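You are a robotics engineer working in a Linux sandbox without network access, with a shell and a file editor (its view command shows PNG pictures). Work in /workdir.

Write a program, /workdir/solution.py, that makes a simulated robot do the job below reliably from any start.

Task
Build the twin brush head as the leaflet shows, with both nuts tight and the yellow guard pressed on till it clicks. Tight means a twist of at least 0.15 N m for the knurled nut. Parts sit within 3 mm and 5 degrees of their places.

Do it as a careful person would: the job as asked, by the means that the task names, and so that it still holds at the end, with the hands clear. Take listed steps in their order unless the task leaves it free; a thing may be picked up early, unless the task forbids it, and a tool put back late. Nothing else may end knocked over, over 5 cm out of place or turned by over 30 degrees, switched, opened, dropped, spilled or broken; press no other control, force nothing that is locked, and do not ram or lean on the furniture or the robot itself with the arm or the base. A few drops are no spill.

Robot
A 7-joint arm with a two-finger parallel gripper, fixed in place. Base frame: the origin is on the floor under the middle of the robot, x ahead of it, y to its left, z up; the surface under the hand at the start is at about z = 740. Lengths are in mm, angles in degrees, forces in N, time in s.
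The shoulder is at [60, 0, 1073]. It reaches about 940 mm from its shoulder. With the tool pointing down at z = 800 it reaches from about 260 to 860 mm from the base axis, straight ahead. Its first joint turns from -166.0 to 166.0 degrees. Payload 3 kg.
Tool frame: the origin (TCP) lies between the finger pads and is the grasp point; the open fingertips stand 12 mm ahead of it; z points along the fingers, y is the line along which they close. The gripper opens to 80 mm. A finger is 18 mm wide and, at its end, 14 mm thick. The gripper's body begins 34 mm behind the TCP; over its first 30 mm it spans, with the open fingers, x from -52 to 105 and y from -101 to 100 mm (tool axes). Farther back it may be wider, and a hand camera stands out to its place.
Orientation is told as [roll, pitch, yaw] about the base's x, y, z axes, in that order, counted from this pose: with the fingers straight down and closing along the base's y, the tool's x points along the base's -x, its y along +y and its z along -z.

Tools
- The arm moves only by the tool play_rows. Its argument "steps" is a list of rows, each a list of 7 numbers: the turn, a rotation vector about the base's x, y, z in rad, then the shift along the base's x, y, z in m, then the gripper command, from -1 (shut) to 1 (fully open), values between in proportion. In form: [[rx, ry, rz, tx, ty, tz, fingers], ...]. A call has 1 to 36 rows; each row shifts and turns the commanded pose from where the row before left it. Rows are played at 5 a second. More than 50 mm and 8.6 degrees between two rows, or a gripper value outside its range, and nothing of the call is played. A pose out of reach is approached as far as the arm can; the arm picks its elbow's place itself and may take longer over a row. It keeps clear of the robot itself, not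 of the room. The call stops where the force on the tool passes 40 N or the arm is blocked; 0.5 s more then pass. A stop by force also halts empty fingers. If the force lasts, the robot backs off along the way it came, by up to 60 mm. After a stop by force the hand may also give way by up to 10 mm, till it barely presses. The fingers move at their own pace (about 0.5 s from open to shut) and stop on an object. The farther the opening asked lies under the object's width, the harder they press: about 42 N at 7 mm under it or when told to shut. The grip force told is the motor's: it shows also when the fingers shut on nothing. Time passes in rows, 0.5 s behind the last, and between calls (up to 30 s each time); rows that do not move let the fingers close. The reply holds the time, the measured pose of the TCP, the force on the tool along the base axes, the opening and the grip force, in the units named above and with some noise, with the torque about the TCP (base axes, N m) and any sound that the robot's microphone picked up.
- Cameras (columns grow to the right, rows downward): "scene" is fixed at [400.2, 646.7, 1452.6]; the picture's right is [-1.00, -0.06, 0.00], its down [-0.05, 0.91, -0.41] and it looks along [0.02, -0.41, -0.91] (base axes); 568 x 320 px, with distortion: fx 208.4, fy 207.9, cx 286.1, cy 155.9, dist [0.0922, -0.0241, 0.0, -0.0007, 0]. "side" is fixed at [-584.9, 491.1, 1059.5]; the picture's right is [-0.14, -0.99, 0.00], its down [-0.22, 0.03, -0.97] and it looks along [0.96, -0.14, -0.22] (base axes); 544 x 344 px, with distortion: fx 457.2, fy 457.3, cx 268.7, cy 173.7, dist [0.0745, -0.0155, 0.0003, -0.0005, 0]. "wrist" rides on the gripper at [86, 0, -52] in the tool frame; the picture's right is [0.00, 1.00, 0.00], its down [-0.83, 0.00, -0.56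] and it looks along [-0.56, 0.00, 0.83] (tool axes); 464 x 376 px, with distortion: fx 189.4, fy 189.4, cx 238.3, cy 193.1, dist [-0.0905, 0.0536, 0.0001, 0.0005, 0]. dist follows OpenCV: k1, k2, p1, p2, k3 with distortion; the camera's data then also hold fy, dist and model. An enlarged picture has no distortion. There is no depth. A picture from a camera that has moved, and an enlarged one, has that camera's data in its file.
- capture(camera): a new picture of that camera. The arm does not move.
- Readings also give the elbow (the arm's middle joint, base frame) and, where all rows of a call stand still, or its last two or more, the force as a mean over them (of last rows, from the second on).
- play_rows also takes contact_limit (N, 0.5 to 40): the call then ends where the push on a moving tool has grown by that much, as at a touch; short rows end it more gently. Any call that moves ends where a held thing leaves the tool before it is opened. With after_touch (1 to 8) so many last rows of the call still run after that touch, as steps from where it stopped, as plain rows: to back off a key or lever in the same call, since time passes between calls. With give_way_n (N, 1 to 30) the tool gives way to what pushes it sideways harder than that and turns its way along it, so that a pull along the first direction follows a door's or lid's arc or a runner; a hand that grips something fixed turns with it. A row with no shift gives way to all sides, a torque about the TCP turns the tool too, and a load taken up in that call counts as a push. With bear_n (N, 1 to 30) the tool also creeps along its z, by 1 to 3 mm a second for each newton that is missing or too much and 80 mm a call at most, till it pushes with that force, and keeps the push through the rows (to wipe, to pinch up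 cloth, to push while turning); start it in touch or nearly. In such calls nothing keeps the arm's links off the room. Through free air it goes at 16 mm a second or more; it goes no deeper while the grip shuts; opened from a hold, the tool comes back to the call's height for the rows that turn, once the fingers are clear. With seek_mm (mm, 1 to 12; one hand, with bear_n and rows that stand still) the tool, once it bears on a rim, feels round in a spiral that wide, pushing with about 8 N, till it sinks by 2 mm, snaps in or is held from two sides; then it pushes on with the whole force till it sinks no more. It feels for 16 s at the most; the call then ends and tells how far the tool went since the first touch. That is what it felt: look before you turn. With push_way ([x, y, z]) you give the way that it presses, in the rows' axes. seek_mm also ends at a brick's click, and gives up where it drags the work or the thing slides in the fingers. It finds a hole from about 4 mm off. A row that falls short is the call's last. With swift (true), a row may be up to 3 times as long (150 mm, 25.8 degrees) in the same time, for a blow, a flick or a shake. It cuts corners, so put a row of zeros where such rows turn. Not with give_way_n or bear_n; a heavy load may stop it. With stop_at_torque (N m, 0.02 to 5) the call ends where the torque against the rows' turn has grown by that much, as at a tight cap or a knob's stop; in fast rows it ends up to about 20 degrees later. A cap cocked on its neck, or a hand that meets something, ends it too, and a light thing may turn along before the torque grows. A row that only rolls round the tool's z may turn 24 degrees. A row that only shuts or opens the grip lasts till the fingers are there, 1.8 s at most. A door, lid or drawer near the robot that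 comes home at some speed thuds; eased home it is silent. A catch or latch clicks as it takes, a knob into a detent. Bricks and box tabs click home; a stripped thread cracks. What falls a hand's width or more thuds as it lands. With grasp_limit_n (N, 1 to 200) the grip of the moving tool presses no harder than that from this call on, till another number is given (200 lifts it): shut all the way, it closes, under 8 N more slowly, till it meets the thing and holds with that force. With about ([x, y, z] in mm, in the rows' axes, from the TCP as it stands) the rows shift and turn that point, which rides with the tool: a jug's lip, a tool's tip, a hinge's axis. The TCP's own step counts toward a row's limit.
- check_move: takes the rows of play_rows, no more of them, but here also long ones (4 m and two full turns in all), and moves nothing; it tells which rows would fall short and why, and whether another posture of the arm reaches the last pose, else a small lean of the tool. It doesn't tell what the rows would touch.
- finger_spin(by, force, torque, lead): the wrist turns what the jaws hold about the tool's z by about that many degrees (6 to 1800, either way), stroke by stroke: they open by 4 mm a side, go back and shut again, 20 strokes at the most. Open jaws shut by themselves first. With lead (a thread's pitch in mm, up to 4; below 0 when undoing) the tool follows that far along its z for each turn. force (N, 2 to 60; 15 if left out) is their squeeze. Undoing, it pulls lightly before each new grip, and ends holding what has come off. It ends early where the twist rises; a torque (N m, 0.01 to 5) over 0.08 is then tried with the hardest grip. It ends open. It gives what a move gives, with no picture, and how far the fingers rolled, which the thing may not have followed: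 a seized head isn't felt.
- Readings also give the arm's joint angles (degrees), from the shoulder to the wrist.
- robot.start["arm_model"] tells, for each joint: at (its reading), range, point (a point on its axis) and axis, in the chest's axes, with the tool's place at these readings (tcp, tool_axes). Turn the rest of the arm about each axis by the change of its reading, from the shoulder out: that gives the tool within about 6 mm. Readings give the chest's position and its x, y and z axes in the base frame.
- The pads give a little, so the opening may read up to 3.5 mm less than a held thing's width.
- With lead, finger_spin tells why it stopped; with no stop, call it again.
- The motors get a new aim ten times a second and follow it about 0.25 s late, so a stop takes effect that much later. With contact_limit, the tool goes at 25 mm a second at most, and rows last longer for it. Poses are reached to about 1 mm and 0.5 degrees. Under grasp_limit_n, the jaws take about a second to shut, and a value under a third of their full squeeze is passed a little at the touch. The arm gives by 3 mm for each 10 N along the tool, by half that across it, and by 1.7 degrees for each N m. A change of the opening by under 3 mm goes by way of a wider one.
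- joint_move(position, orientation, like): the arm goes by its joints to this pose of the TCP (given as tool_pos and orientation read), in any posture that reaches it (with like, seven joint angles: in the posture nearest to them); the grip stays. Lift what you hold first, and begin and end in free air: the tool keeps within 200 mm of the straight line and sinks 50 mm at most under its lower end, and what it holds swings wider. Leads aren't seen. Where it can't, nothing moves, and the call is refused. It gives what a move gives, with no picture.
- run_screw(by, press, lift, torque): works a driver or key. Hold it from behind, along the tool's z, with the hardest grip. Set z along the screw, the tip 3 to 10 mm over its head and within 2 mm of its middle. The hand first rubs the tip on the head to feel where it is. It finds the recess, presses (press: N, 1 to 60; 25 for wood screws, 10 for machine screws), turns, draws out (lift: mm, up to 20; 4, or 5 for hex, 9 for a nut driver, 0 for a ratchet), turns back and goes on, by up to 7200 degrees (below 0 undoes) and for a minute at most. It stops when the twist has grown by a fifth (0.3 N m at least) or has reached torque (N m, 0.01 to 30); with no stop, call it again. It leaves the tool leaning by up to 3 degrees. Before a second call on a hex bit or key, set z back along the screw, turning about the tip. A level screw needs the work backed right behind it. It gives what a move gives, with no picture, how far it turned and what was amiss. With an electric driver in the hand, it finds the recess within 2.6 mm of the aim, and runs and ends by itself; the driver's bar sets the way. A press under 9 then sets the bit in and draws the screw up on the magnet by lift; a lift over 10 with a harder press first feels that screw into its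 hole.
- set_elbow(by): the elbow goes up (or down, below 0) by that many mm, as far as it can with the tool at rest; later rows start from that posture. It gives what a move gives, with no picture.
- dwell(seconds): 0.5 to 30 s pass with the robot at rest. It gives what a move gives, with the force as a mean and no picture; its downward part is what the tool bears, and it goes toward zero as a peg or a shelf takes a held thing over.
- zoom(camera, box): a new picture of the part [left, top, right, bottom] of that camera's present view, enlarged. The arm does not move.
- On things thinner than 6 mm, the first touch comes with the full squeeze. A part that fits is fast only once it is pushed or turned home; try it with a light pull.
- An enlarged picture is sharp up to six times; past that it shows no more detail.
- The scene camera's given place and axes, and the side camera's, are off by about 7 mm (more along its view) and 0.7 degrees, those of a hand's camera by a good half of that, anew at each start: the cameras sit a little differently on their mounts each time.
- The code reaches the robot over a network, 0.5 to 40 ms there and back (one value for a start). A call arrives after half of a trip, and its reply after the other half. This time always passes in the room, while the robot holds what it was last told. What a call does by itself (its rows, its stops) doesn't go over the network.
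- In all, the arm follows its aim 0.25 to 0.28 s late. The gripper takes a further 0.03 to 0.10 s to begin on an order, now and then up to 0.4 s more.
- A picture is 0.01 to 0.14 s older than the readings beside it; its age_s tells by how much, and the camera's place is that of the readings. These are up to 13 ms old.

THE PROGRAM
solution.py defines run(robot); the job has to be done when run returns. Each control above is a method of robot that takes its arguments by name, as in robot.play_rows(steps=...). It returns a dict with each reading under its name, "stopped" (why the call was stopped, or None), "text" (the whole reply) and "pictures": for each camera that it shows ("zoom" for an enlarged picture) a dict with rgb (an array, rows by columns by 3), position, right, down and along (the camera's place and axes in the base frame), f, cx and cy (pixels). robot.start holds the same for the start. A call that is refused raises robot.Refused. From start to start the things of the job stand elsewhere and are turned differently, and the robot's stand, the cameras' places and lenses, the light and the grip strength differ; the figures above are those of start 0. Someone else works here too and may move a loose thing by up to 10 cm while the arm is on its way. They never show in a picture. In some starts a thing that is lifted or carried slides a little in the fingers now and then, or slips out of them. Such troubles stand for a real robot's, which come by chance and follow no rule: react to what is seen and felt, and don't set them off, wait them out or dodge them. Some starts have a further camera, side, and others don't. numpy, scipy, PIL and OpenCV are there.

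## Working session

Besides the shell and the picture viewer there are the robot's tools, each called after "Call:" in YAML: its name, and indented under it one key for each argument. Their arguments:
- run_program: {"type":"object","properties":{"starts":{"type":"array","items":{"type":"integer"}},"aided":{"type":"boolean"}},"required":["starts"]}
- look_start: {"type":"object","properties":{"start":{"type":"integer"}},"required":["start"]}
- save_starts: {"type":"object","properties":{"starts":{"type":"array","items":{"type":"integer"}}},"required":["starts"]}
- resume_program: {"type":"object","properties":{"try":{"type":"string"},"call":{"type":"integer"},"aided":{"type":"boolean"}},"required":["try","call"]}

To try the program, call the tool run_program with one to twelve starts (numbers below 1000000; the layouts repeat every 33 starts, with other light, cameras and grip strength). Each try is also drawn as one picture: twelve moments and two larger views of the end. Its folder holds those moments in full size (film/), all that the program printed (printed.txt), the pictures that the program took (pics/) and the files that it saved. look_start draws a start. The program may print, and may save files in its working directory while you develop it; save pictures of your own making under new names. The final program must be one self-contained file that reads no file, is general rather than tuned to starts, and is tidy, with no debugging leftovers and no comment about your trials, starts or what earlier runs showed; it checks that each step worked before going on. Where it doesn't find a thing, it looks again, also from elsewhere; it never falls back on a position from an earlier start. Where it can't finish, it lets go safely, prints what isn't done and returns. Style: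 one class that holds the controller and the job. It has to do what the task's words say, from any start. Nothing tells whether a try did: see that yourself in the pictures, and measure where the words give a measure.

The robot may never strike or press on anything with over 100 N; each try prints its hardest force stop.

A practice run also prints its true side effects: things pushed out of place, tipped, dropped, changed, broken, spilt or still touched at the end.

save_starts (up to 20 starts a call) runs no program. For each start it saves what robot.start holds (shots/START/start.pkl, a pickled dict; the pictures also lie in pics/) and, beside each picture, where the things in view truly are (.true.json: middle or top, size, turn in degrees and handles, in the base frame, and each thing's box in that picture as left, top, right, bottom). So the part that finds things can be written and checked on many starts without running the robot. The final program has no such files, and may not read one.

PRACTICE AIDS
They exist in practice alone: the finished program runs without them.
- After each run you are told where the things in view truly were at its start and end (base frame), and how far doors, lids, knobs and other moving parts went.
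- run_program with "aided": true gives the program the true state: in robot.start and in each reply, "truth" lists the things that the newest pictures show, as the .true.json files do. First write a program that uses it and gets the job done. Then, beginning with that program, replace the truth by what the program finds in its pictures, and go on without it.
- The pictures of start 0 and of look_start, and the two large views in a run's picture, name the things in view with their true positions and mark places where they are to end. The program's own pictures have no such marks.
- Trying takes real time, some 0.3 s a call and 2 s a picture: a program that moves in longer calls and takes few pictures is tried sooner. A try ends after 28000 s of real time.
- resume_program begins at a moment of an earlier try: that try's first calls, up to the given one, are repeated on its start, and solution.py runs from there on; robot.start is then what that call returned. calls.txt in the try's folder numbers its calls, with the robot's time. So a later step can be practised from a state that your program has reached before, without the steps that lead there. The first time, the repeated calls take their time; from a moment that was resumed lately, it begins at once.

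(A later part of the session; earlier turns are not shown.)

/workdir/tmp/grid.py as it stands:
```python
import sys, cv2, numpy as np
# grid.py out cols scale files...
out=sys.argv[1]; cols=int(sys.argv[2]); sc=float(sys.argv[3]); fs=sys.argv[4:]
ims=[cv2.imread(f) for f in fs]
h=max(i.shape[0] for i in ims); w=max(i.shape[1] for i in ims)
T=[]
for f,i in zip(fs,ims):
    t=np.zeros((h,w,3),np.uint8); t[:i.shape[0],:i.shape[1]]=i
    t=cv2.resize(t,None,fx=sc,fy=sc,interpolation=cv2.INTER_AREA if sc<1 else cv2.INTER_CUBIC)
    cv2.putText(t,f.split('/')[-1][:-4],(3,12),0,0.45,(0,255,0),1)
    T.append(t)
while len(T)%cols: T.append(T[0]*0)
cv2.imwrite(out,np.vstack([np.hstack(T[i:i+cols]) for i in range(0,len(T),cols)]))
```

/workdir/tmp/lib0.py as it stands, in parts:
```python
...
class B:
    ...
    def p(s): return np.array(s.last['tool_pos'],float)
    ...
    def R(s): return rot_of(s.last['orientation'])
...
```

```bash
cd /workdir; head -24 runs/006_start0/printed.txt | cut -c1-140;  P=runs/006_start0/pics; ls $P/*.png | xargs -n1 basename| tr '\n' ' '; python3 tmp/grid.py tmp/a.png 4 1 $(ls $P/*.png | grep -v 000_ | tail -14)
```

```text
 t 2.7 p [344.1, 500.3, 998.1] o [-0.3, 0.1, 45.2] F [0.3, 0.2, -0.3] M [0.03, 0.02, 0.01] gap 80.1 0.0 J [39.6, 9.9, 21.6, 117.9, -4.8, 53.
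zero t 3.4 p [345.3, 500.4, 998.1] o [-0.2, 0.0, 45.1] F [-0.4, 0.4, 0.0] M [-0.02, 0.05, 0.0] gap 80.1 0.1 J [39.5, 10.0, 21.5, 117.9, -4.8
zero t 4.2 p [345.3, 500.4, 998.2] o [-0.2, 0.0, 45.1] F [-0.7, 0.2, 0.4] M [0.03, 0.01, -0.02] gap 80.1 0.1 J [39.5, 9.9, 21.5, 117.9, -4.8
zero t 4.9 p [345.3, 500.4, 998.2] o [-0.2, 0.0, 45.1] F [0.4, -0.4, -0.3] M [-0.05, -0.03, -0.01] gap 80.1 0.0 J [39.5, 9.9, 21.5, 117.9, -
corr t 5.6 p [344.1, 499.2, 999.9] o [-0.2, 0.0, 45.1] F [0.4, -0.2, 0.4] M [0.04, -0.01, 0.01] gap 80.1 0.0 J [39.5, 9.5, 21.6, 118.1, -4.6
corr t 6.3 p [345.4, 500.2, 1000.2] o [0.5, 0.1, 45.1] F [0.4, -0.4, 0.6] M [-0.05, 0.04, -0.04] gap 80.1 0.0 J [39.2, 9.7, 21.6, 117.9, -3.
corr t 7.0 p [345.0, 500.5, 1000.3] o [-0.2, 0.0, 44.6] F [-0.1, 0.8, 0.7] M [-0.05, 0.05, 0.01] gap 80.1 0.0 J [39.6, 9.8, 21.5, 117.8, -4.
corr t 7.7 p [346.4, 500.4, 1000.1] o [-0.2, 0.0, 45.1] F [0.1, -0.5, -0.7] M [-0.01, 0.0, -0.01] gap 80.1 0.0 J [39.5, 9.9, 21.5, 117.6, -4
x.3 t 8.4 p [346.2, 500.6, 1001.3] o [-0.2, 0.0, 45.1] F [0.1, 0.8, -0.5] M [0.0, 0.03, 0.01] gap 80.1 0.1 J [39.5, 9.8, 21.5, 117.6, -4.7, 
x.3 t 9.1 p [346.2, 500.6, 1001.2] o [-0.2, 0.0, 45.1] F [-0.2, 0.5, -0.1] M [-0.03, -0.02, 0.0] gap 80.1 0.1 J [39.5, 9.8, 21.5, 117.6, -4.
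x.3 t 9.8 p [347.3, 500.6, 1001.2] o [-0.2, 0.0, 45.1] F [-0.4, 0.0, 0.3] M [0.02, 0.0, 0.01] gap 80.1 0.1 J [39.4, 9.9, 21.5, 117.5, -4.7, 
x.3 t 10.6 p [347.2, 500.6, 1001.1] o [-0.2, 0.0, 45.1] F [-0.5, -0.5, 0.8] M [0.0, -0.02, -0.01] gap 80.1 0.0 J [39.4, 9.9, 21.5, 117.5, -4
z.3 t 11.3 p [347.2, 500.4, 999.8] o [-0.2, 0.0, 45.1] F [0.4, -0.1, -0.6] M [-0.02, -0.02, 0.0] gap 80.1 0.1 J [39.4, 10.0, 21.5, 117.5, -4
z.3 t 12.0 p [346.0, 500.6, 1000.1] o [-0.2, 0.0, 45.1] F [0.0, 0.0, 0.5] M [0.0, -0.01, 0.03] gap 80.1 0.1 J [39.5, 9.9, 21.5, 117.7, -4.7,
z.3 t 12.7 p [346.1, 500.6, 1000.1] o [-0.2, 0.0, 45.1] F [-0.6, 0.2, 0.4] M [-0.01, -0.02, 0.03] gap 80.1 0.0 J [39.5, 9.9, 21.5, 117.6, -4
 t 14.0 p [339.5, 505.5, 939.9] o [0.2, -0.3, 45.1] F [-0.7, -0.2, -0.4] M [0.04, 0.0, 0.01] gap 80.1 0.1 J [40.5, 15.3, 21.1, 120.4, -7.6, 
 t 15.5 p [401.8, 563.7, 941.2] o [0.0, 0.2, 44.9] F [-1.1, 0.4, -0.3] M [0.03, 0.01, 0.02] gap 80.1 0.1 J [42.1, 28.4, 18.9, 100.3, -11.0, 
 t 18.9 p [339.5, 506.1, 938.7] o [0.2, -0.2, 135.2] F [0.0, -0.4, -0.7] M [0.0, 0.01, 0.0] gap 80.1 0.1 J [25.9, 18.1, 36.3, 119.8, -14.3, 
 t 21.6 p [340.8, 505.0, 939.1] o [-0.1, 0.3, -160.3] F [0.4, -0.2, 0.2] M [-0.02, -0.04, 0.0] gap 80.1 0.1 J [17.9, 20.1, 44.7, 119.9, -19.
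 t 24.3 p [338.9, 504.9, 940.9] o [-0.1, 0.0, 135.1] F [0.4, -0.4, 0.9] M [-0.03, 0.0, 0.0] gap 80.1 0.0 J [27.0, 17.2, 35.1, 120.2, -13.7, 
 t 27.6 p [298.6, 462.7, 914.1] o [0.2, -0.2, 45.1] F [0.0, 1.1, -0.6] M [-0.01, 0.0, -0.01] gap 80.1 0.1 J [36.9, 9.9, 25.6, 133.0, -6.7, 3
 t 29.8 p [339.7, 505.9, 914.7] o [-0.1, 0.0, -0.1] F [0.1, 0.7, -0.5] M [-0.03, 0.0, -0.01] gap 80.1 0.1 J [43.2, 17.9, 18.2, 120.7, -8.3, 
 t 33.1 p [339.9, 504.8, 914.4] o [-0.1, 0.1, 90.1] F [0.0, -0.5, -0.3] M [-0.01, -0.01, 0.0] gap 80.1 0.0 J [30.3, 19.8, 31.4, 120.6, -15.1
 t 35.5 p [338.9, 504.3, 950.2] o [0.1, 24.7, 44.9] F [0.6, 0.4, 0.5] M [0.01, 0.01, -0.03] gap 80.1 0.0 J [37.4, 28.7, 25.4, 97.4, -4.6, 80
000_scene.png 000_side.png 000_wrist.png 019_zoom.png 021_zoom.png 024_zoom.png 026_zoom.png 029_zoom.png 031_zoom.png 032_zoom.png 033_zoom.png 036_zoom.png 038_zoom.png 041_zoom.png 043_zoom.png 048_zoom.png 052_zoom.png 057_zoom.png 062_zoom.png 067_zoom.png 071_zoom.png 076_zoom.png 080_zoom.png 084_zoom.png 087_zoom.png 089_zoom.png 092_zoom.png 094_zoom.png 096_zoom.png 
```

View /workdir/tmp/a.png

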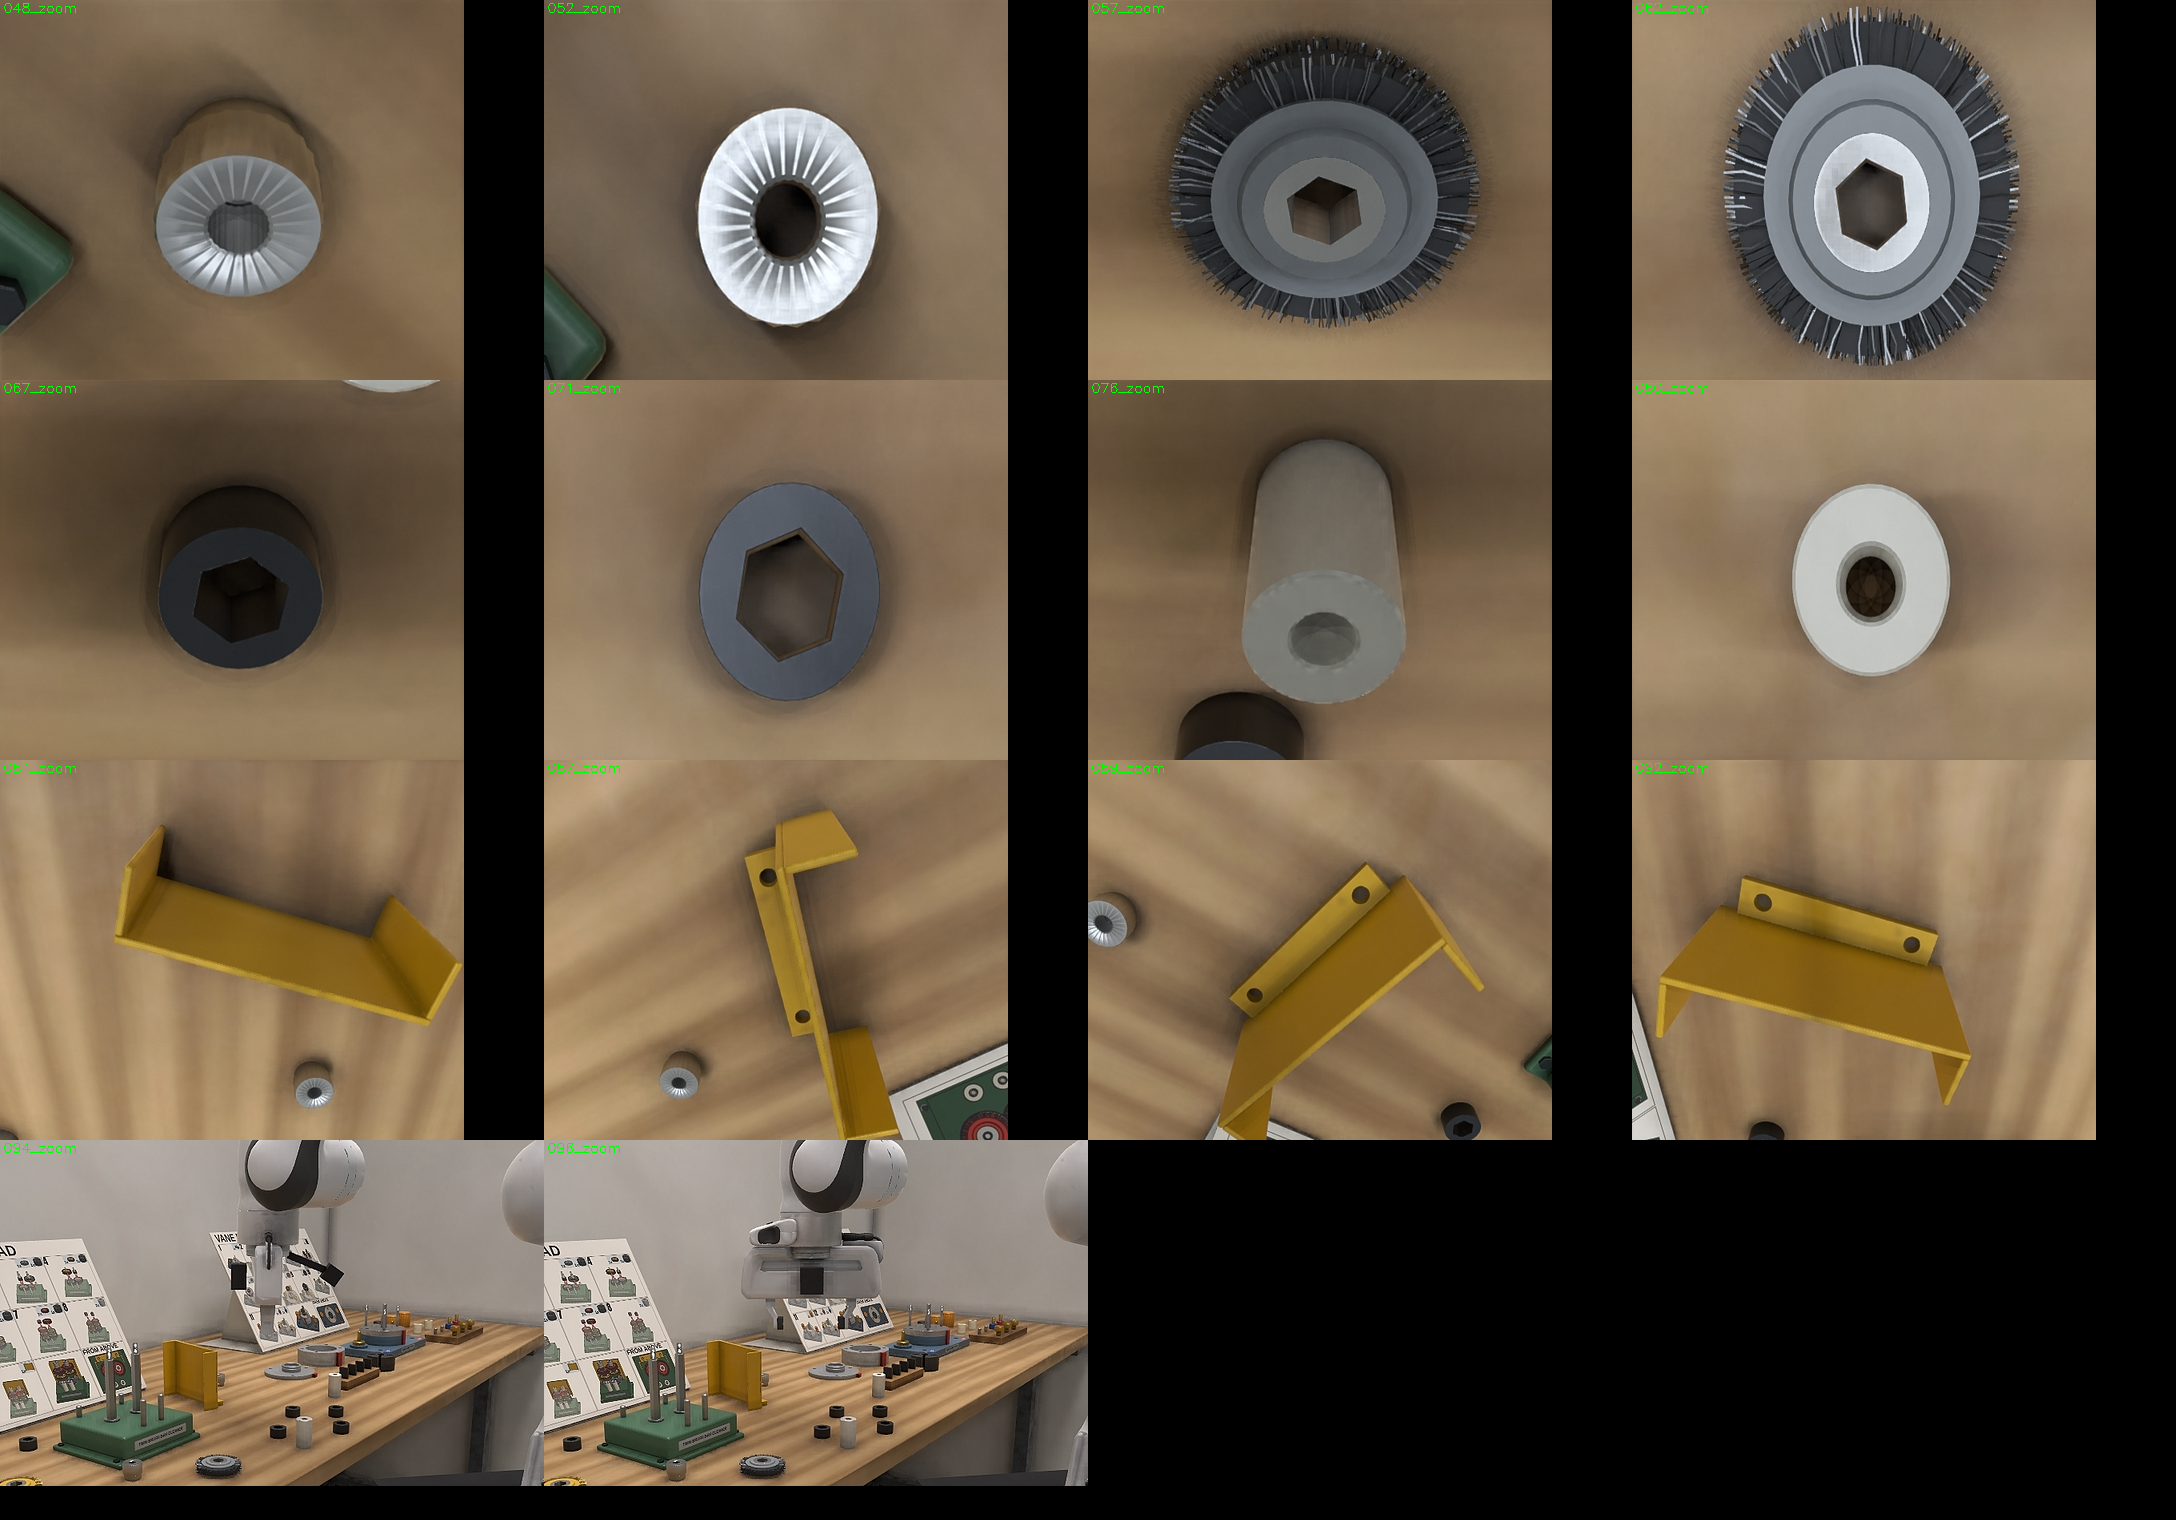

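```bash
cd /workdir; cat > tmp/geo.py <<'E'
import numpy as np, cv2, pickle
from scipy.spatial.transform import Rotation as Rot
class Cam:
    def __init__(s,p,corr=None):
        s.rgb=p['rgb']; A=np.array([p['right'],p['down'],p['along']],float).T
        u,_,vt=np.linalg.svd(A); s.A0=u@vt; s.c0=np.array(p['position'],float)
        s.f=p['f']; s.fy=p.get('fy',p['f']); s.cx=p['cx']; s.cy=p['cy']; s.dist=p.get('dist'); s.set(corr)
    def set(s,corr):
        if corr is None: corr=np.zeros(6)
        s.c=s.c0+s.A0@corr[:3]; s.A=s.A0@Rot.from_rotvec(np.radians(corr[3:6])).as_matrix()
    def proj(s,X):
        d=(np.asarray(X,float)-s.c)@s.A; x=d[...,0]/d[...,2]; y=d[...,1]/d[...,2]
        if s.dist is not None:
            k1,k2,p1,p2,k3=s.dist; r=x*x+y*y; g=1+r*(k1+r*(k2+r*k3))
            x,y=x*g+2*p1*x*y+p2*(r+2*x*x), y*g+p1*(r+2*y*y)+2*p2*x*y
        return np.stack([s.cx+s.f*x,s.cy+s.fy*y],-1)
    def ray(s,u):
        u=np.asarray(u,float); d=np.stack([(u[...,0]-s.cx)/s.f,(u[...,1]-s.cy)/s.fy,np.ones(u.shape[:-1])],-1)@s.A.T
        return d/np.linalg.norm(d,axis=-1,keepdims=True)
    def hit(s,u,z):
        d=s.ray(u); return s.c+d*((z-s.c[2])/d[...,2])[...,None]
    def ortho(s,c,half,res,yaw=0):
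        n=int(half/res); g=np.arange(-n,n+1)*res; a=np.radians(yaw); U,V=np.meshgrid(g,-g)
        X=np.stack([c[0]+U*np.cos(a)-V*np.sin(a),c[1]+U*np.sin(a)+V*np.cos(a),np.full_like(U,c[2])],-1)
        m=s.proj(X).astype(np.float32); return cv2.remap(s.rgb,m[...,0],m[...,1],cv2.INTER_CUBIC)
def tri(cams,us):
    A=np.zeros((3,3)); b=np.zeros(3)
    for c,u in zip(cams,us):
        d=c.ray(u); M=np.eye(3)-np.outer(d,d); A+=M; b+=M@c.c
    return np.linalg.solve(A,b)
def tile(ims,cols,out):
    h=max(i.shape[0] for i in ims); w=max(i.shape[1] for i in ims); T=[]
    for i in ims:
        if i.ndim==2: i=np.dstack([i]*3)
        t=np.zeros((h,w,3),np.uint8); t[:i.shape[0],:i.shape[1]]=i; T.append(t)
    while len(T)%cols: T.append(T[0]*0)
    cv2.imwrite(out,np.vstack([np.hstack(T[i:i+cols]) for i in range(0,len(T),cols)])[:,:,::-1])
E
python3 - <<'E'
import sys; sys.path.insert(0,'tmp')
from geo import *
L=pickle.load(open('runs/005_start0/log.pkl','rb'))
C=[Cam(l) for l in L[:6]]
def u(x,y,i): return np.array([(x-603*(i%3)+.5)/1.3-.5,(y-494*(i//3)+.5)/1.3-.5])
P={'washerR':[(0,245,243),(1,796,66),(2,1442,214),(3,205,776),(4,888,659)],
'washerL':[(0,355,242),(1,1007,66),(2,1574,214),(3,398,777)],
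'topR':[(0,213,384),(1,735,338),(2,1389,233),(3,135,803),(4,880,773),(5,1458,633)],
'topL':[(0,385,384),(1,1064,337),(2,1627,233),(3,470,805),(4,884,916),(5,1465,907)],
'hexR':[(0,221,353),(1,746,274),(2,1403,229),(3,156,796),(4,883,750),(5,1463,582)],
'fpinR':[(0,248,139),(4,1031,709),(5,1748,505)],
'fpinL':[(0,351,139),(4,1018,790),(5,1722,661)],
'rpinR':[(2,1411,352),(3,165,970),(4,758,628)],
'rpinL':[(2,1604,352),(3,436,971),(4,784,811),(5,1274,701)],
'cornerRR':[(0,168,343),(1,652,257),(2,1360,362),(3,94,983),(4,732,540)],
'cornerRL':[(0,435,343),(1,1152,257),(2,1655,362),(3,508,986),(4,779,838),(5,1265,751)],
'cornerFR':[(0,124,77),(4,1067,543)],
'cornerFL':[(0,473,77),(4,1020,838),(5,1724,752)],
}
from scipy.optimize import least_squares
def res(x):
    for c in C: c.set(x)
    r=[]
    for k,v in P.items():
        X=tri([C[i] for i,_,_ in v],[u(a,b,i) for i,a,b in v])
        for i,a,b in v: r+=list((C[i].proj(X)-u(a,b,i))/C[i].f*400)
    return np.array(r+list(x[:3]*.1)+list(x[3:]*1))
print(np.abs(res(np.zeros(6))).mean())
x=least_squares(res,np.zeros(6)).x; print(x,np.abs(res(x)).mean())
Q={k:tri([C[i] for i,_,_ in v],[u(a,b,i) for i,a,b in v]) for k,v in P.items()}
o=(Q['washerR']+Q['washerL'])/2; ex=Q['cornerRR']-Q['cornerRL']; a=np.arctan2(ex[1],ex[0]); print(o,np.degrees(a))
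for k,X in Q.items(): print(k,np.round(Rot.from_euler('z',-a).apply(X-[o[0],o[1],740]),1))
E
```

```text
0.9226645240706318
[-1.51970658  1.47455865  1.16872018  0.46726225  0.20374281 -0.11796138] 0.4525705107685409
[346.43648395 509.01178275 785.35412938] -45.29881803332416
washerR [25.1  0.3 45.2]
washerL [-25.1  -0.3  45.5]
topR [ 24.6   0.5 142.9]
topL [-2.440e+01  1.000e-01  1.428e+02]
hexR [ 24.4   0.2 128. ]
fpinR [ 17.4 -51.9  78.9]
fpinL [-16.9 -52.1  78.2]
rpinR [39.8 48.4 58.5]
rpinL [-40.4  48.   58.4]
cornerRR [66.9 57.6 41.8]
cornerRL [-68.8  57.6  40.1]
cornerFR [ 67.1 -65.6  41.2]
cornerFL [-65.4 -66.7  42.9]
```

```bash
cd /workdir; python3 - <<'E'
import sys; sys.path.insert(0,'tmp')
from geo import *
L=pickle.load(open('runs/006_start0/log.pkl','rb'))
x=np.array([-1.52,1.47,1.17,.467,.204,-.118])
C=[Cam(l,x) for l in L if l['tag']=='base']
o=np.array([346.44,509.01,740]); R=Rot.from_euler('z',-45.3,degrees=True)
ims=[]
for p,h in (([25,0,45.3],16),([24.5,0,142.9],8),([17,-52,78.5],8),([40,48,58.5],8),([67,58,42],16)):
    for c in C: ims.append(c.ortho(o+R.apply(p),h,h/85,-45.3))
tile(ims,len(C),'tmp/a.png')
E
```

```text
(no output)
```

View /workdir/tmp/a.png

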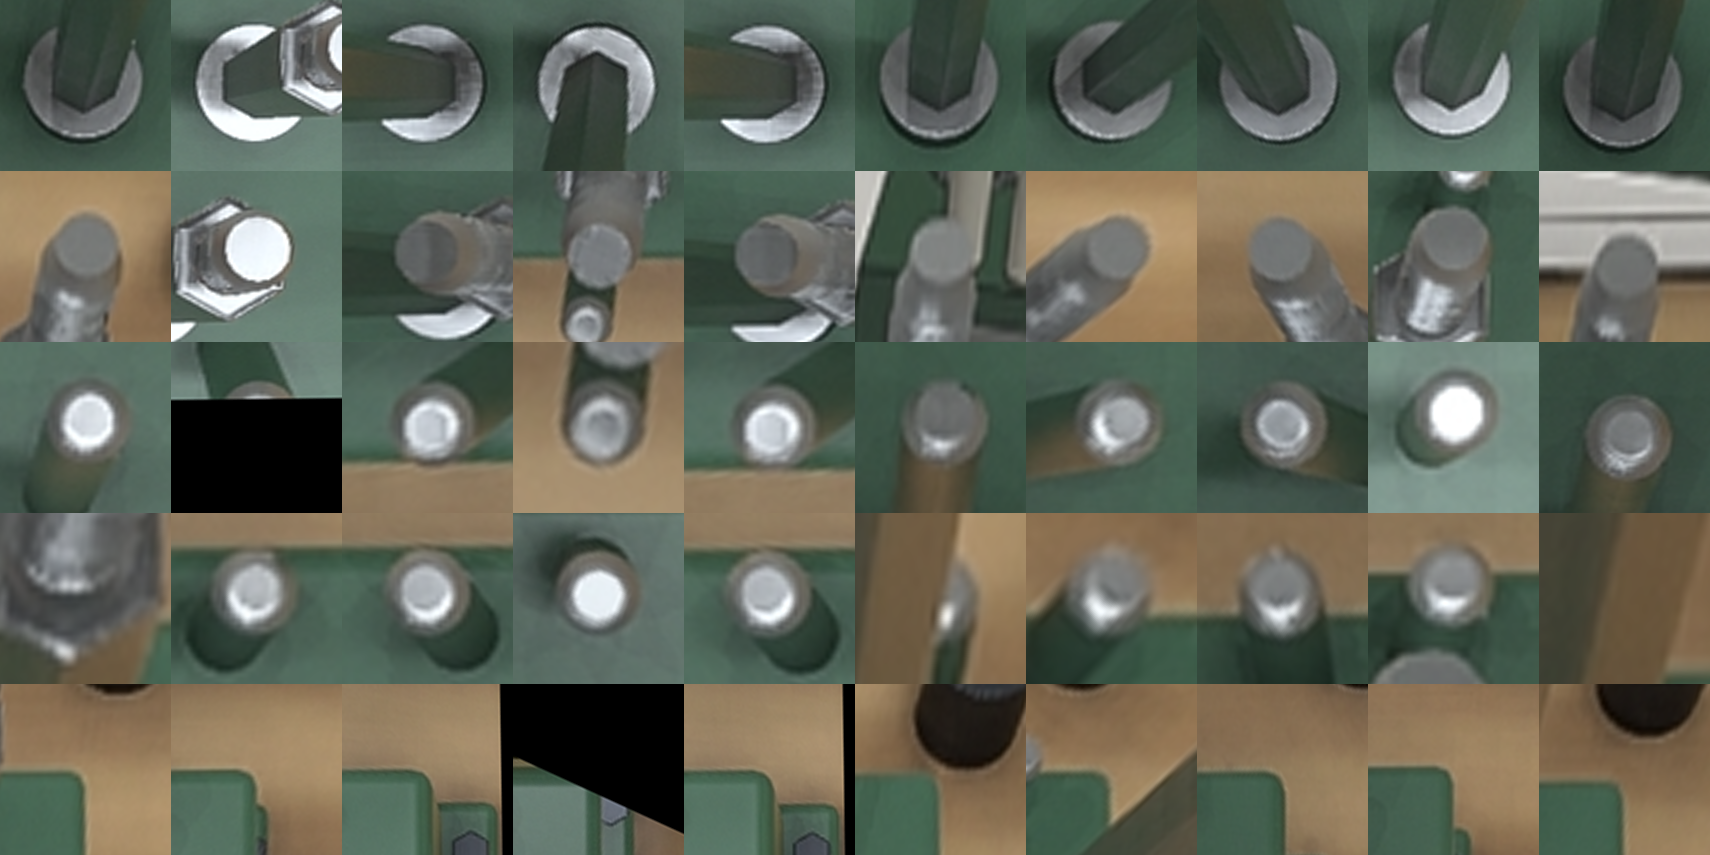

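```bash
cd /workdir; python3 - <<'E'
import pickle
L=pickle.load(open('runs/006_start0/log.pkl','rb'))
for l in L:
    if l['tag'] in('guard',): print([t for t in l['truth'] if 'collar' not in t['name'] and 'wheel' not in t['name']])
print(L[0]['truth'])
E
python3 - <<'E'
import sys; sys.path.insert(0,'tmp')
from geo import *
ims=[]
for s in range(20):
    d=pickle.load(open(f'shots/{s}/start.pkl','rb'))
    c=Cam(d['pictures']['scene'])
    im=c.ortho([400,0,775],900,5).astype(np.float32)+6
    im=cv2.GaussianBlur(im,(0,0),.7)
    R,G,B=im.transpose(2,0,1)
    m=((G>1.12*R)&(G>1.03*B)).astype(np.uint8)
    m=cv2.morphologyEx(m,cv2.MORPH_CLOSE,np.ones((5,5)))
    n,lab,st,ce=cv2.connectedComponentsWithStats(m)
    print(s,[(int(st[i,4]*25/100),int(400+(ce[i,0]-180)*5),int(-(ce[i,1]-180)*5),int(np.hypot(340+(ce[i,0]-180)*5,(ce[i,1]-180)*5))) for i in range(1,n) if st[i,4]*25>5000])
E
```

```text
[{'name': 'guide roller', 'centre': [539.0, 152.0, 760.0], 'size': [22.0, 22.0, 40.0], 'yaw': -11.0, 'tilt': 0, 'foot_top_z': [740.0, 780.0]}, {'name': 'guide roller', 'centre': [295.0, 268.0, 760.0], 'size': [22.0, 22.0, 40.0], 'yaw': -34.0, 'tilt': 0, 'foot_top_z': [740.0, 780.0]}, {'name': 'knurled nut', 'centre': [648.0, 341.0, 750.0], 'size': [24.0, 24.0, 21.0], 'yaw': 88.0, 'tilt': 0, 'foot_top_z': [740.0, 761.0]}, {'name': 'knurled nut', 'centre': [215.0, 500.0, 750.0], 'size': [24.0, 24.0, 21.0], 'yaw': 135.0, 'tilt': 0, 'foot_top_z': [740.0, 761.0]}]
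[{'name': 'guide roller', 'centre': [539.0, 152.0, 760.0], 'size': [22.0, 22.0, 40.0], 'yaw': -11.0, 'tilt': 0, 'foot_top_z': [740.0, 780.0]}, {'name': 'guide roller', 'centre': [295.0, 268.0, 760.0], 'size': [22.0, 22.0, 40.0], 'yaw': -34.0, 'tilt': 0, 'foot_top_z': [740.0, 780.0]}, {'name': 'knurled nut', 'centre': [648.0, 341.0, 750.0], 'size': [24.0, 24.0, 21.0], 'yaw': 88.0, 'tilt': 0, 'foot_top_z': [740.0, 761.0]}, {'name': 'knurled nut', 'centre': [215.0, 500.0, 750.0], 'size': [24.0, 24.0, 21.0], 'yaw': 135.0, 'tilt': 0, 'foot_top_z': [740.0, 761.0]}]
[{'name': 'guide roller', 'centre': [539.0, 152.0, 760.0], 'size': [22.0, 22.0, 40.0], 'yaw': -11.0, 'tilt': 0, 'foot_top_z': [740.0, 780.0]}, {'name': 'guide roller', 'centre': [295.0, 268.0, 760.0], 'size': [22.0, 22.0, 40.0], 'yaw': -34.0, 'tilt': 0, 'foot_top_z': [740.0, 780.0]}, {'name': 'knurled nut', 'centre': [648.0, 341.0, 750.0], 'size': [24.0, 24.0, 21.0], 'yaw': 88.0, 'tilt': 0, 'foot_top_z': [740.0, 761.0]}, {'name': 'knurled nut', 'centre': [215.0, 500.0, 750.0], 'size': [24.0, 24.0, 21.0], 'yaw': 135.0, 'tilt': 0, 'foot_top_z': [740.0, 761.0]}]
[{'name': 'guide roller', 'centre': [539.0, 152.0, 760.0], 'size': [22.0, 22.0, 40.0], 'yaw': -11.0, 'tilt': 0, 'foot_top_z': [740.0, 780.0]}, {'name': 'guide roller', 'centre': [295.0, 268.0, 760.0], 'size': [22.0, 22.0, 40.0], 'yaw': -34.0, 'tilt': 0, 'foot_top_z': [740.0, 780.0]}, {'name': 'knurled nut', 'centre': [648.0, 341.0, 750.0], 'size': [24.0, 24.0, 21.0], 'yaw': 88.0, 'tilt': 0, 'foot_top_z': [740.0, 761.0]}, {'name': 'knurled nut', 'centre': [215.0, 500.0, 750.0], 'size': [24.0, 24.0, 21.0], 'yaw': 135.0, 'tilt': 0, 'foot_top_z': [740.0, 761.0]}]
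[{'name': 'steel wire wheel', 'centre': [23.0, 580.0, 747.0], 'size': [57.0, 58.0, 14.0], 'yaw': -136.0, 'tilt': 0, 'foot_top_z': [740.0, 754.0]}, {'name': 'spacer collar', 'centre': [429.0, 182.0, 747.0], 'size': [24.0, 24.0, 14.0], 'yaw': -4.0, 'tilt': 0, 'foot_top_z': [740.0, 754.0]}, {'name': 'steel wire wheel', 'centre': [224.0, 395.0, 747.0], 'size': [57.0, 58.0, 14.0], 'yaw': 24.0, 'tilt': 0, 'foot_top_z': [740.0, 754.0]}, {'name': 'spacer collar', 'centre': [348.0, 198.0, 747.0], 'size': [24.0, 24.0, 14.0], 'yaw': -101.0, 'tilt': 0, 'foot_top_z': [740.0, 754.0]}, {'name': 'brass wire wheel', 'centre': [115.0, 681.0, 747.0], 'size': [57.0, 58.0, 14.0], 'yaw': -138.0, 'tilt': 0, 'foot_top_z': [740.0, 754.0]}, {'name': 'spacer collar', 'centre': [438.0, 250.0, 747.0], 'size': [24.0, 24.0, 14.0], 'yaw': -146.0, 'tilt': 0, 'foot_top_z': [740.0, 754.0]}, {'name': 'brass wire wheel', 'centre': [185.0, 632.0, 747.0], 'size': [57.0, 58.0, 14.0], 'yaw': -20.0, 'tilt': 0, 'foot_top_z': [740.0, 754.0]}, {'name': 'spacer collar', 'centre': [343.0, 293.0, 747.0], 'size': [24.0, 24.0, 14.0], 'yaw': -55.0, 'tilt': 0, 'foot_top_z': [740.0, 754.0]}, {'name': 'red nylon wheel', 'centre': [248.0, 730.0, 747.0], 'size': [57.0, 58.0, 14.0], 'yaw': -158.0, 'tilt': 0, 'foot_top_z': [740.0, 754.0]}, {'name': 'spacer collar', 'centre': [345.0, 641.0, 747.0], 'size': [24.0, 24.0, 14.0], 'yaw': -31.0, 'tilt': 0, 'foot_top_z': [740.0, 754.0]}, {'name': 'red nylon wheel', 'centre': [87.0, 519.0, 747.0], 'size': [57.0, 58.0, 14.0], 'yaw': -81.0, 'tilt': 0, 'foot_top_z': [740.0, 754.0]}, {'name': 'spacer collar', 'centre': [488.0, 527.0, 747.0], 'size': [24.0, 24.0, 14.0], 'yaw': -72.0, 'tilt': 0, 'foot_top_z': [740.0, 754.0]}, {'name': 'guide roller', 'centre': [539.0, 152.0, 760.0], 'size': [22.0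, 22.0, 40.0], 'yaw': -11.0, 'tilt': 0, 'foot_top_z': [740.0, 780.0]}, {'name': 'guide roller', 'centre': [295.0, 268.0, 760.0], 'size': [22.0, 22.0, 40.0], 'yaw': -34.0, 'tilt': 0, 'foot_top_z': [740.0, 780.0]}, {'name': 'knurled nut', 'centre': [648.0, 341.0, 750.0], 'size': [24.0, 24.0, 21.0], 'yaw': 88.0, 'tilt': 0, 'foot_top_z': [740.0, 761.0]}, {'name': 'knurled nut', 'centre': [215.0, 500.0, 750.0], 'size': [24.0, 24.0, 21.0], 'yaw': 135.0, 'tilt': 0, 'foot_top_z': [740.0, 761.0]}]
0 [(54, 113, -521, 524)]
1 [(191, 423, 409, 547)]
2 [(168, 343, 510, 583), (1872, 107, -758, 759)]
3 [(185, 370, 502, 590)]
4 [(210, 486, 314, 529)]
5 [(191, 632, 101, 580)]
6 [(201, 424, -318, 484)]
7 [(179, 501, -344, 559)]
8 [(167, 341, 580, 645)]
9 [(231, 417, 341, 495)]
10 [(176, 487, -208, 475)]
11 [(196, 649, 170, 614), (62, -263, -383, 502)]
12 [(173, 535, 227, 526), (706, -422, -438, 652)]
13 [(172, 412, 582, 681)]
14 [(160, 311, 542, 597)]
15 [(183, 390, 436, 547)]
16 [(208, 598, -311, 622)]
17 [(169, 400, 510, 614), (952, 179, -690, 701)]
18 [(185, 471, 447, 608)]
19 [(78, 1244, 693, 1372), (265, 587, 207, 567), (79, 814, 73, 757)]
```

```bash
cd /workdir; python3 - <<'E'
import sys; sys.path.insert(0,'tmp')
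from geo import *
ims=[]
for s in range(20):
    d=pickle.load(open(f'shots/{s}/start.pkl','rb'))
    o=[]
    for k in ('scene','wrist'):
        im=cv2.GaussianBlur(d['pictures'][k]['rgb'].astype(np.float32),(0,0),1)+4
        L=np.log(im); a=L[...,0]-L[...,1]; b=L[...,1]-L[...,2]
        m=(a>.1)&(a<.55)&(b>.18)&(b<.6)
        g=(abs(a)<.2)&(abs(b)<.18)
        o.append('%s %.2f wood %.2f %.2f (%.3f %.3f) lum %3d grey %.2f %.2f'%(k,m.mean(),np.median(a[m]),np.median(b[m]),1.5*np.median(abs(a[m]-np.median(a[m]))),1.5*np.median(abs(b[m]-np.median(b[m]))),np.median(im[...,1][m]),np.median(a[g]),np.median(b[g])))
    print(s,*o)
    ims.append(cv2.resize(d['pictures']['wrist']['rgb'],None,fx=.7,fy=.7,interpolation=cv2.INTER_AREA))
tile(ims,5,'tmp/a.png')
E
```

```text
0 scene 0.26 wood 0.26 0.31 (0.027 0.056) lum 136 grey 0.09 0.07 wrist 0.42 wood 0.18 0.29 (0.020 0.035) lum 134 grey 0.01 0.03
1 scene 0.25 wood 0.24 0.36 (0.024 0.036) lum 126 grey 0.05 0.07 wrist 0.25 wood 0.27 0.36 (0.021 0.037) lum 128 grey 0.09 0.06
2 scene 0.29 wood 0.18 0.29 (0.026 0.040) lum 127 grey 0.01 0.04 wrist 0.22 wood 0.19 0.28 (0.021 0.025) lum 132 grey 0.00 0.00
3 scene 0.24 wood 0.17 0.30 (0.026 0.037) lum 122 grey -0.01 0.06 wrist 0.26 wood 0.18 0.30 (0.023 0.034) lum 121 grey 0.01 0.06
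4 scene 0.25 wood 0.17 0.32 (0.026 0.033) lum 129 grey -0.02 0.03 wrist 0.51 wood 0.25 0.34 (0.026 0.032) lum 125 grey 0.06 0.08
5 scene 0.33 wood 0.30 0.40 (0.028 0.040) lum  81 grey 0.09 0.11 wrist 0.47 wood 0.27 0.40 (0.022 0.032) lum 104 grey 0.08 0.13
6 scene 0.38 wood 0.21 0.33 (0.024 0.028) lum 116 grey 0.03 0.08 wrist 0.45 wood 0.22 0.31 (0.026 0.039) lum 121 grey 0.04 0.05
7 scene 0.19 wood 0.20 0.31 (0.024 0.033) lum 116 grey 0.01 0.05 wrist 0.42 wood 0.23 0.35 (0.023 0.032) lum 123 grey 0.06 0.10
8 scene 0.39 wood 0.22 0.32 (0.026 0.037) lum 125 grey 0.05 0.07 wrist 0.38 wood 0.25 0.35 (0.024 0.030) lum 127 grey 0.07 0.07
9 scene 0.24 wood 0.18 0.30 (0.021 0.025) lum 103 grey -0.03 -0.00 wrist 0.28 wood 0.15 0.26 (0.021 0.034) lum 134 grey -0.04 -0.03
10 scene 0.22 wood 0.25 0.36 (0.024 0.025) lum 128 grey 0.06 0.07 wrist 0.35 wood 0.23 0.35 (0.025 0.037) lum 128 grey 0.04 0.06
11 scene 0.23 wood 0.20 0.30 (0.023 0.041) lum 137 grey 0.02 0.02 wrist 0.27 wood 0.23 0.32 (0.021 0.032) lum 146 grey 0.06 0.07
12 scene 0.21 wood 0.24 0.34 (0.026 0.030) lum 127 grey 0.05 0.05 wrist 0.40 wood 0.23 0.35 (0.026 0.026) lum 113 grey 0.04 0.07
13 scene 0.29 wood 0.22 0.35 (0.030 0.039) lum 123 grey 0.04 0.10 wrist 0.31 wood 0.21 0.37 (0.026 0.032) lum 112 grey 0.02 0.10
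14 scene 0.35 wood 0.22 0.37 (0.027 0.040) lum 133 grey 0.05 0.11 wrist 0.41 wood 0.27 0.37 (0.023 0.034) lum 126 grey 0.09 0.09
15 scene 0.28 wood 0.21 0.31 (0.023 0.040) lum 102 grey 0.01 0.04 wrist 0.39 wood 0.20 0.32 (0.024 0.038) lum 120 grey 0.02 0.05
16 scene 0.30 wood 0.20 0.35 (0.021 0.025) lum 107 grey 0.01 0.07 wrist 0.33 wood 0.19 0.37 (0.025 0.029) lum 117 grey 0.01 0.12
17 scene 0.19 wood 0.19 0.32 (0.028 0.041) lum 117 grey 0.00 0.05 wrist 0.35 wood 0.19 0.31 (0.023 0.023) lum 130 grey 0.00 0.05
18 scene 0.29 wood 0.25 0.37 (0.027 0.026) lum 114 grey 0.06 0.08 wrist 0.18 wood 0.25 0.40 (0.028 0.029) lum 115 grey 0.05 0.10
19 scene 0.19 wood 0.16 0.27 (0.021 0.023) lum  95 grey -0.04 -0.02 wrist 0.39 wood 0.18 0.28 (0.023 0.029) lum 124 grey 0.01 0.02
```

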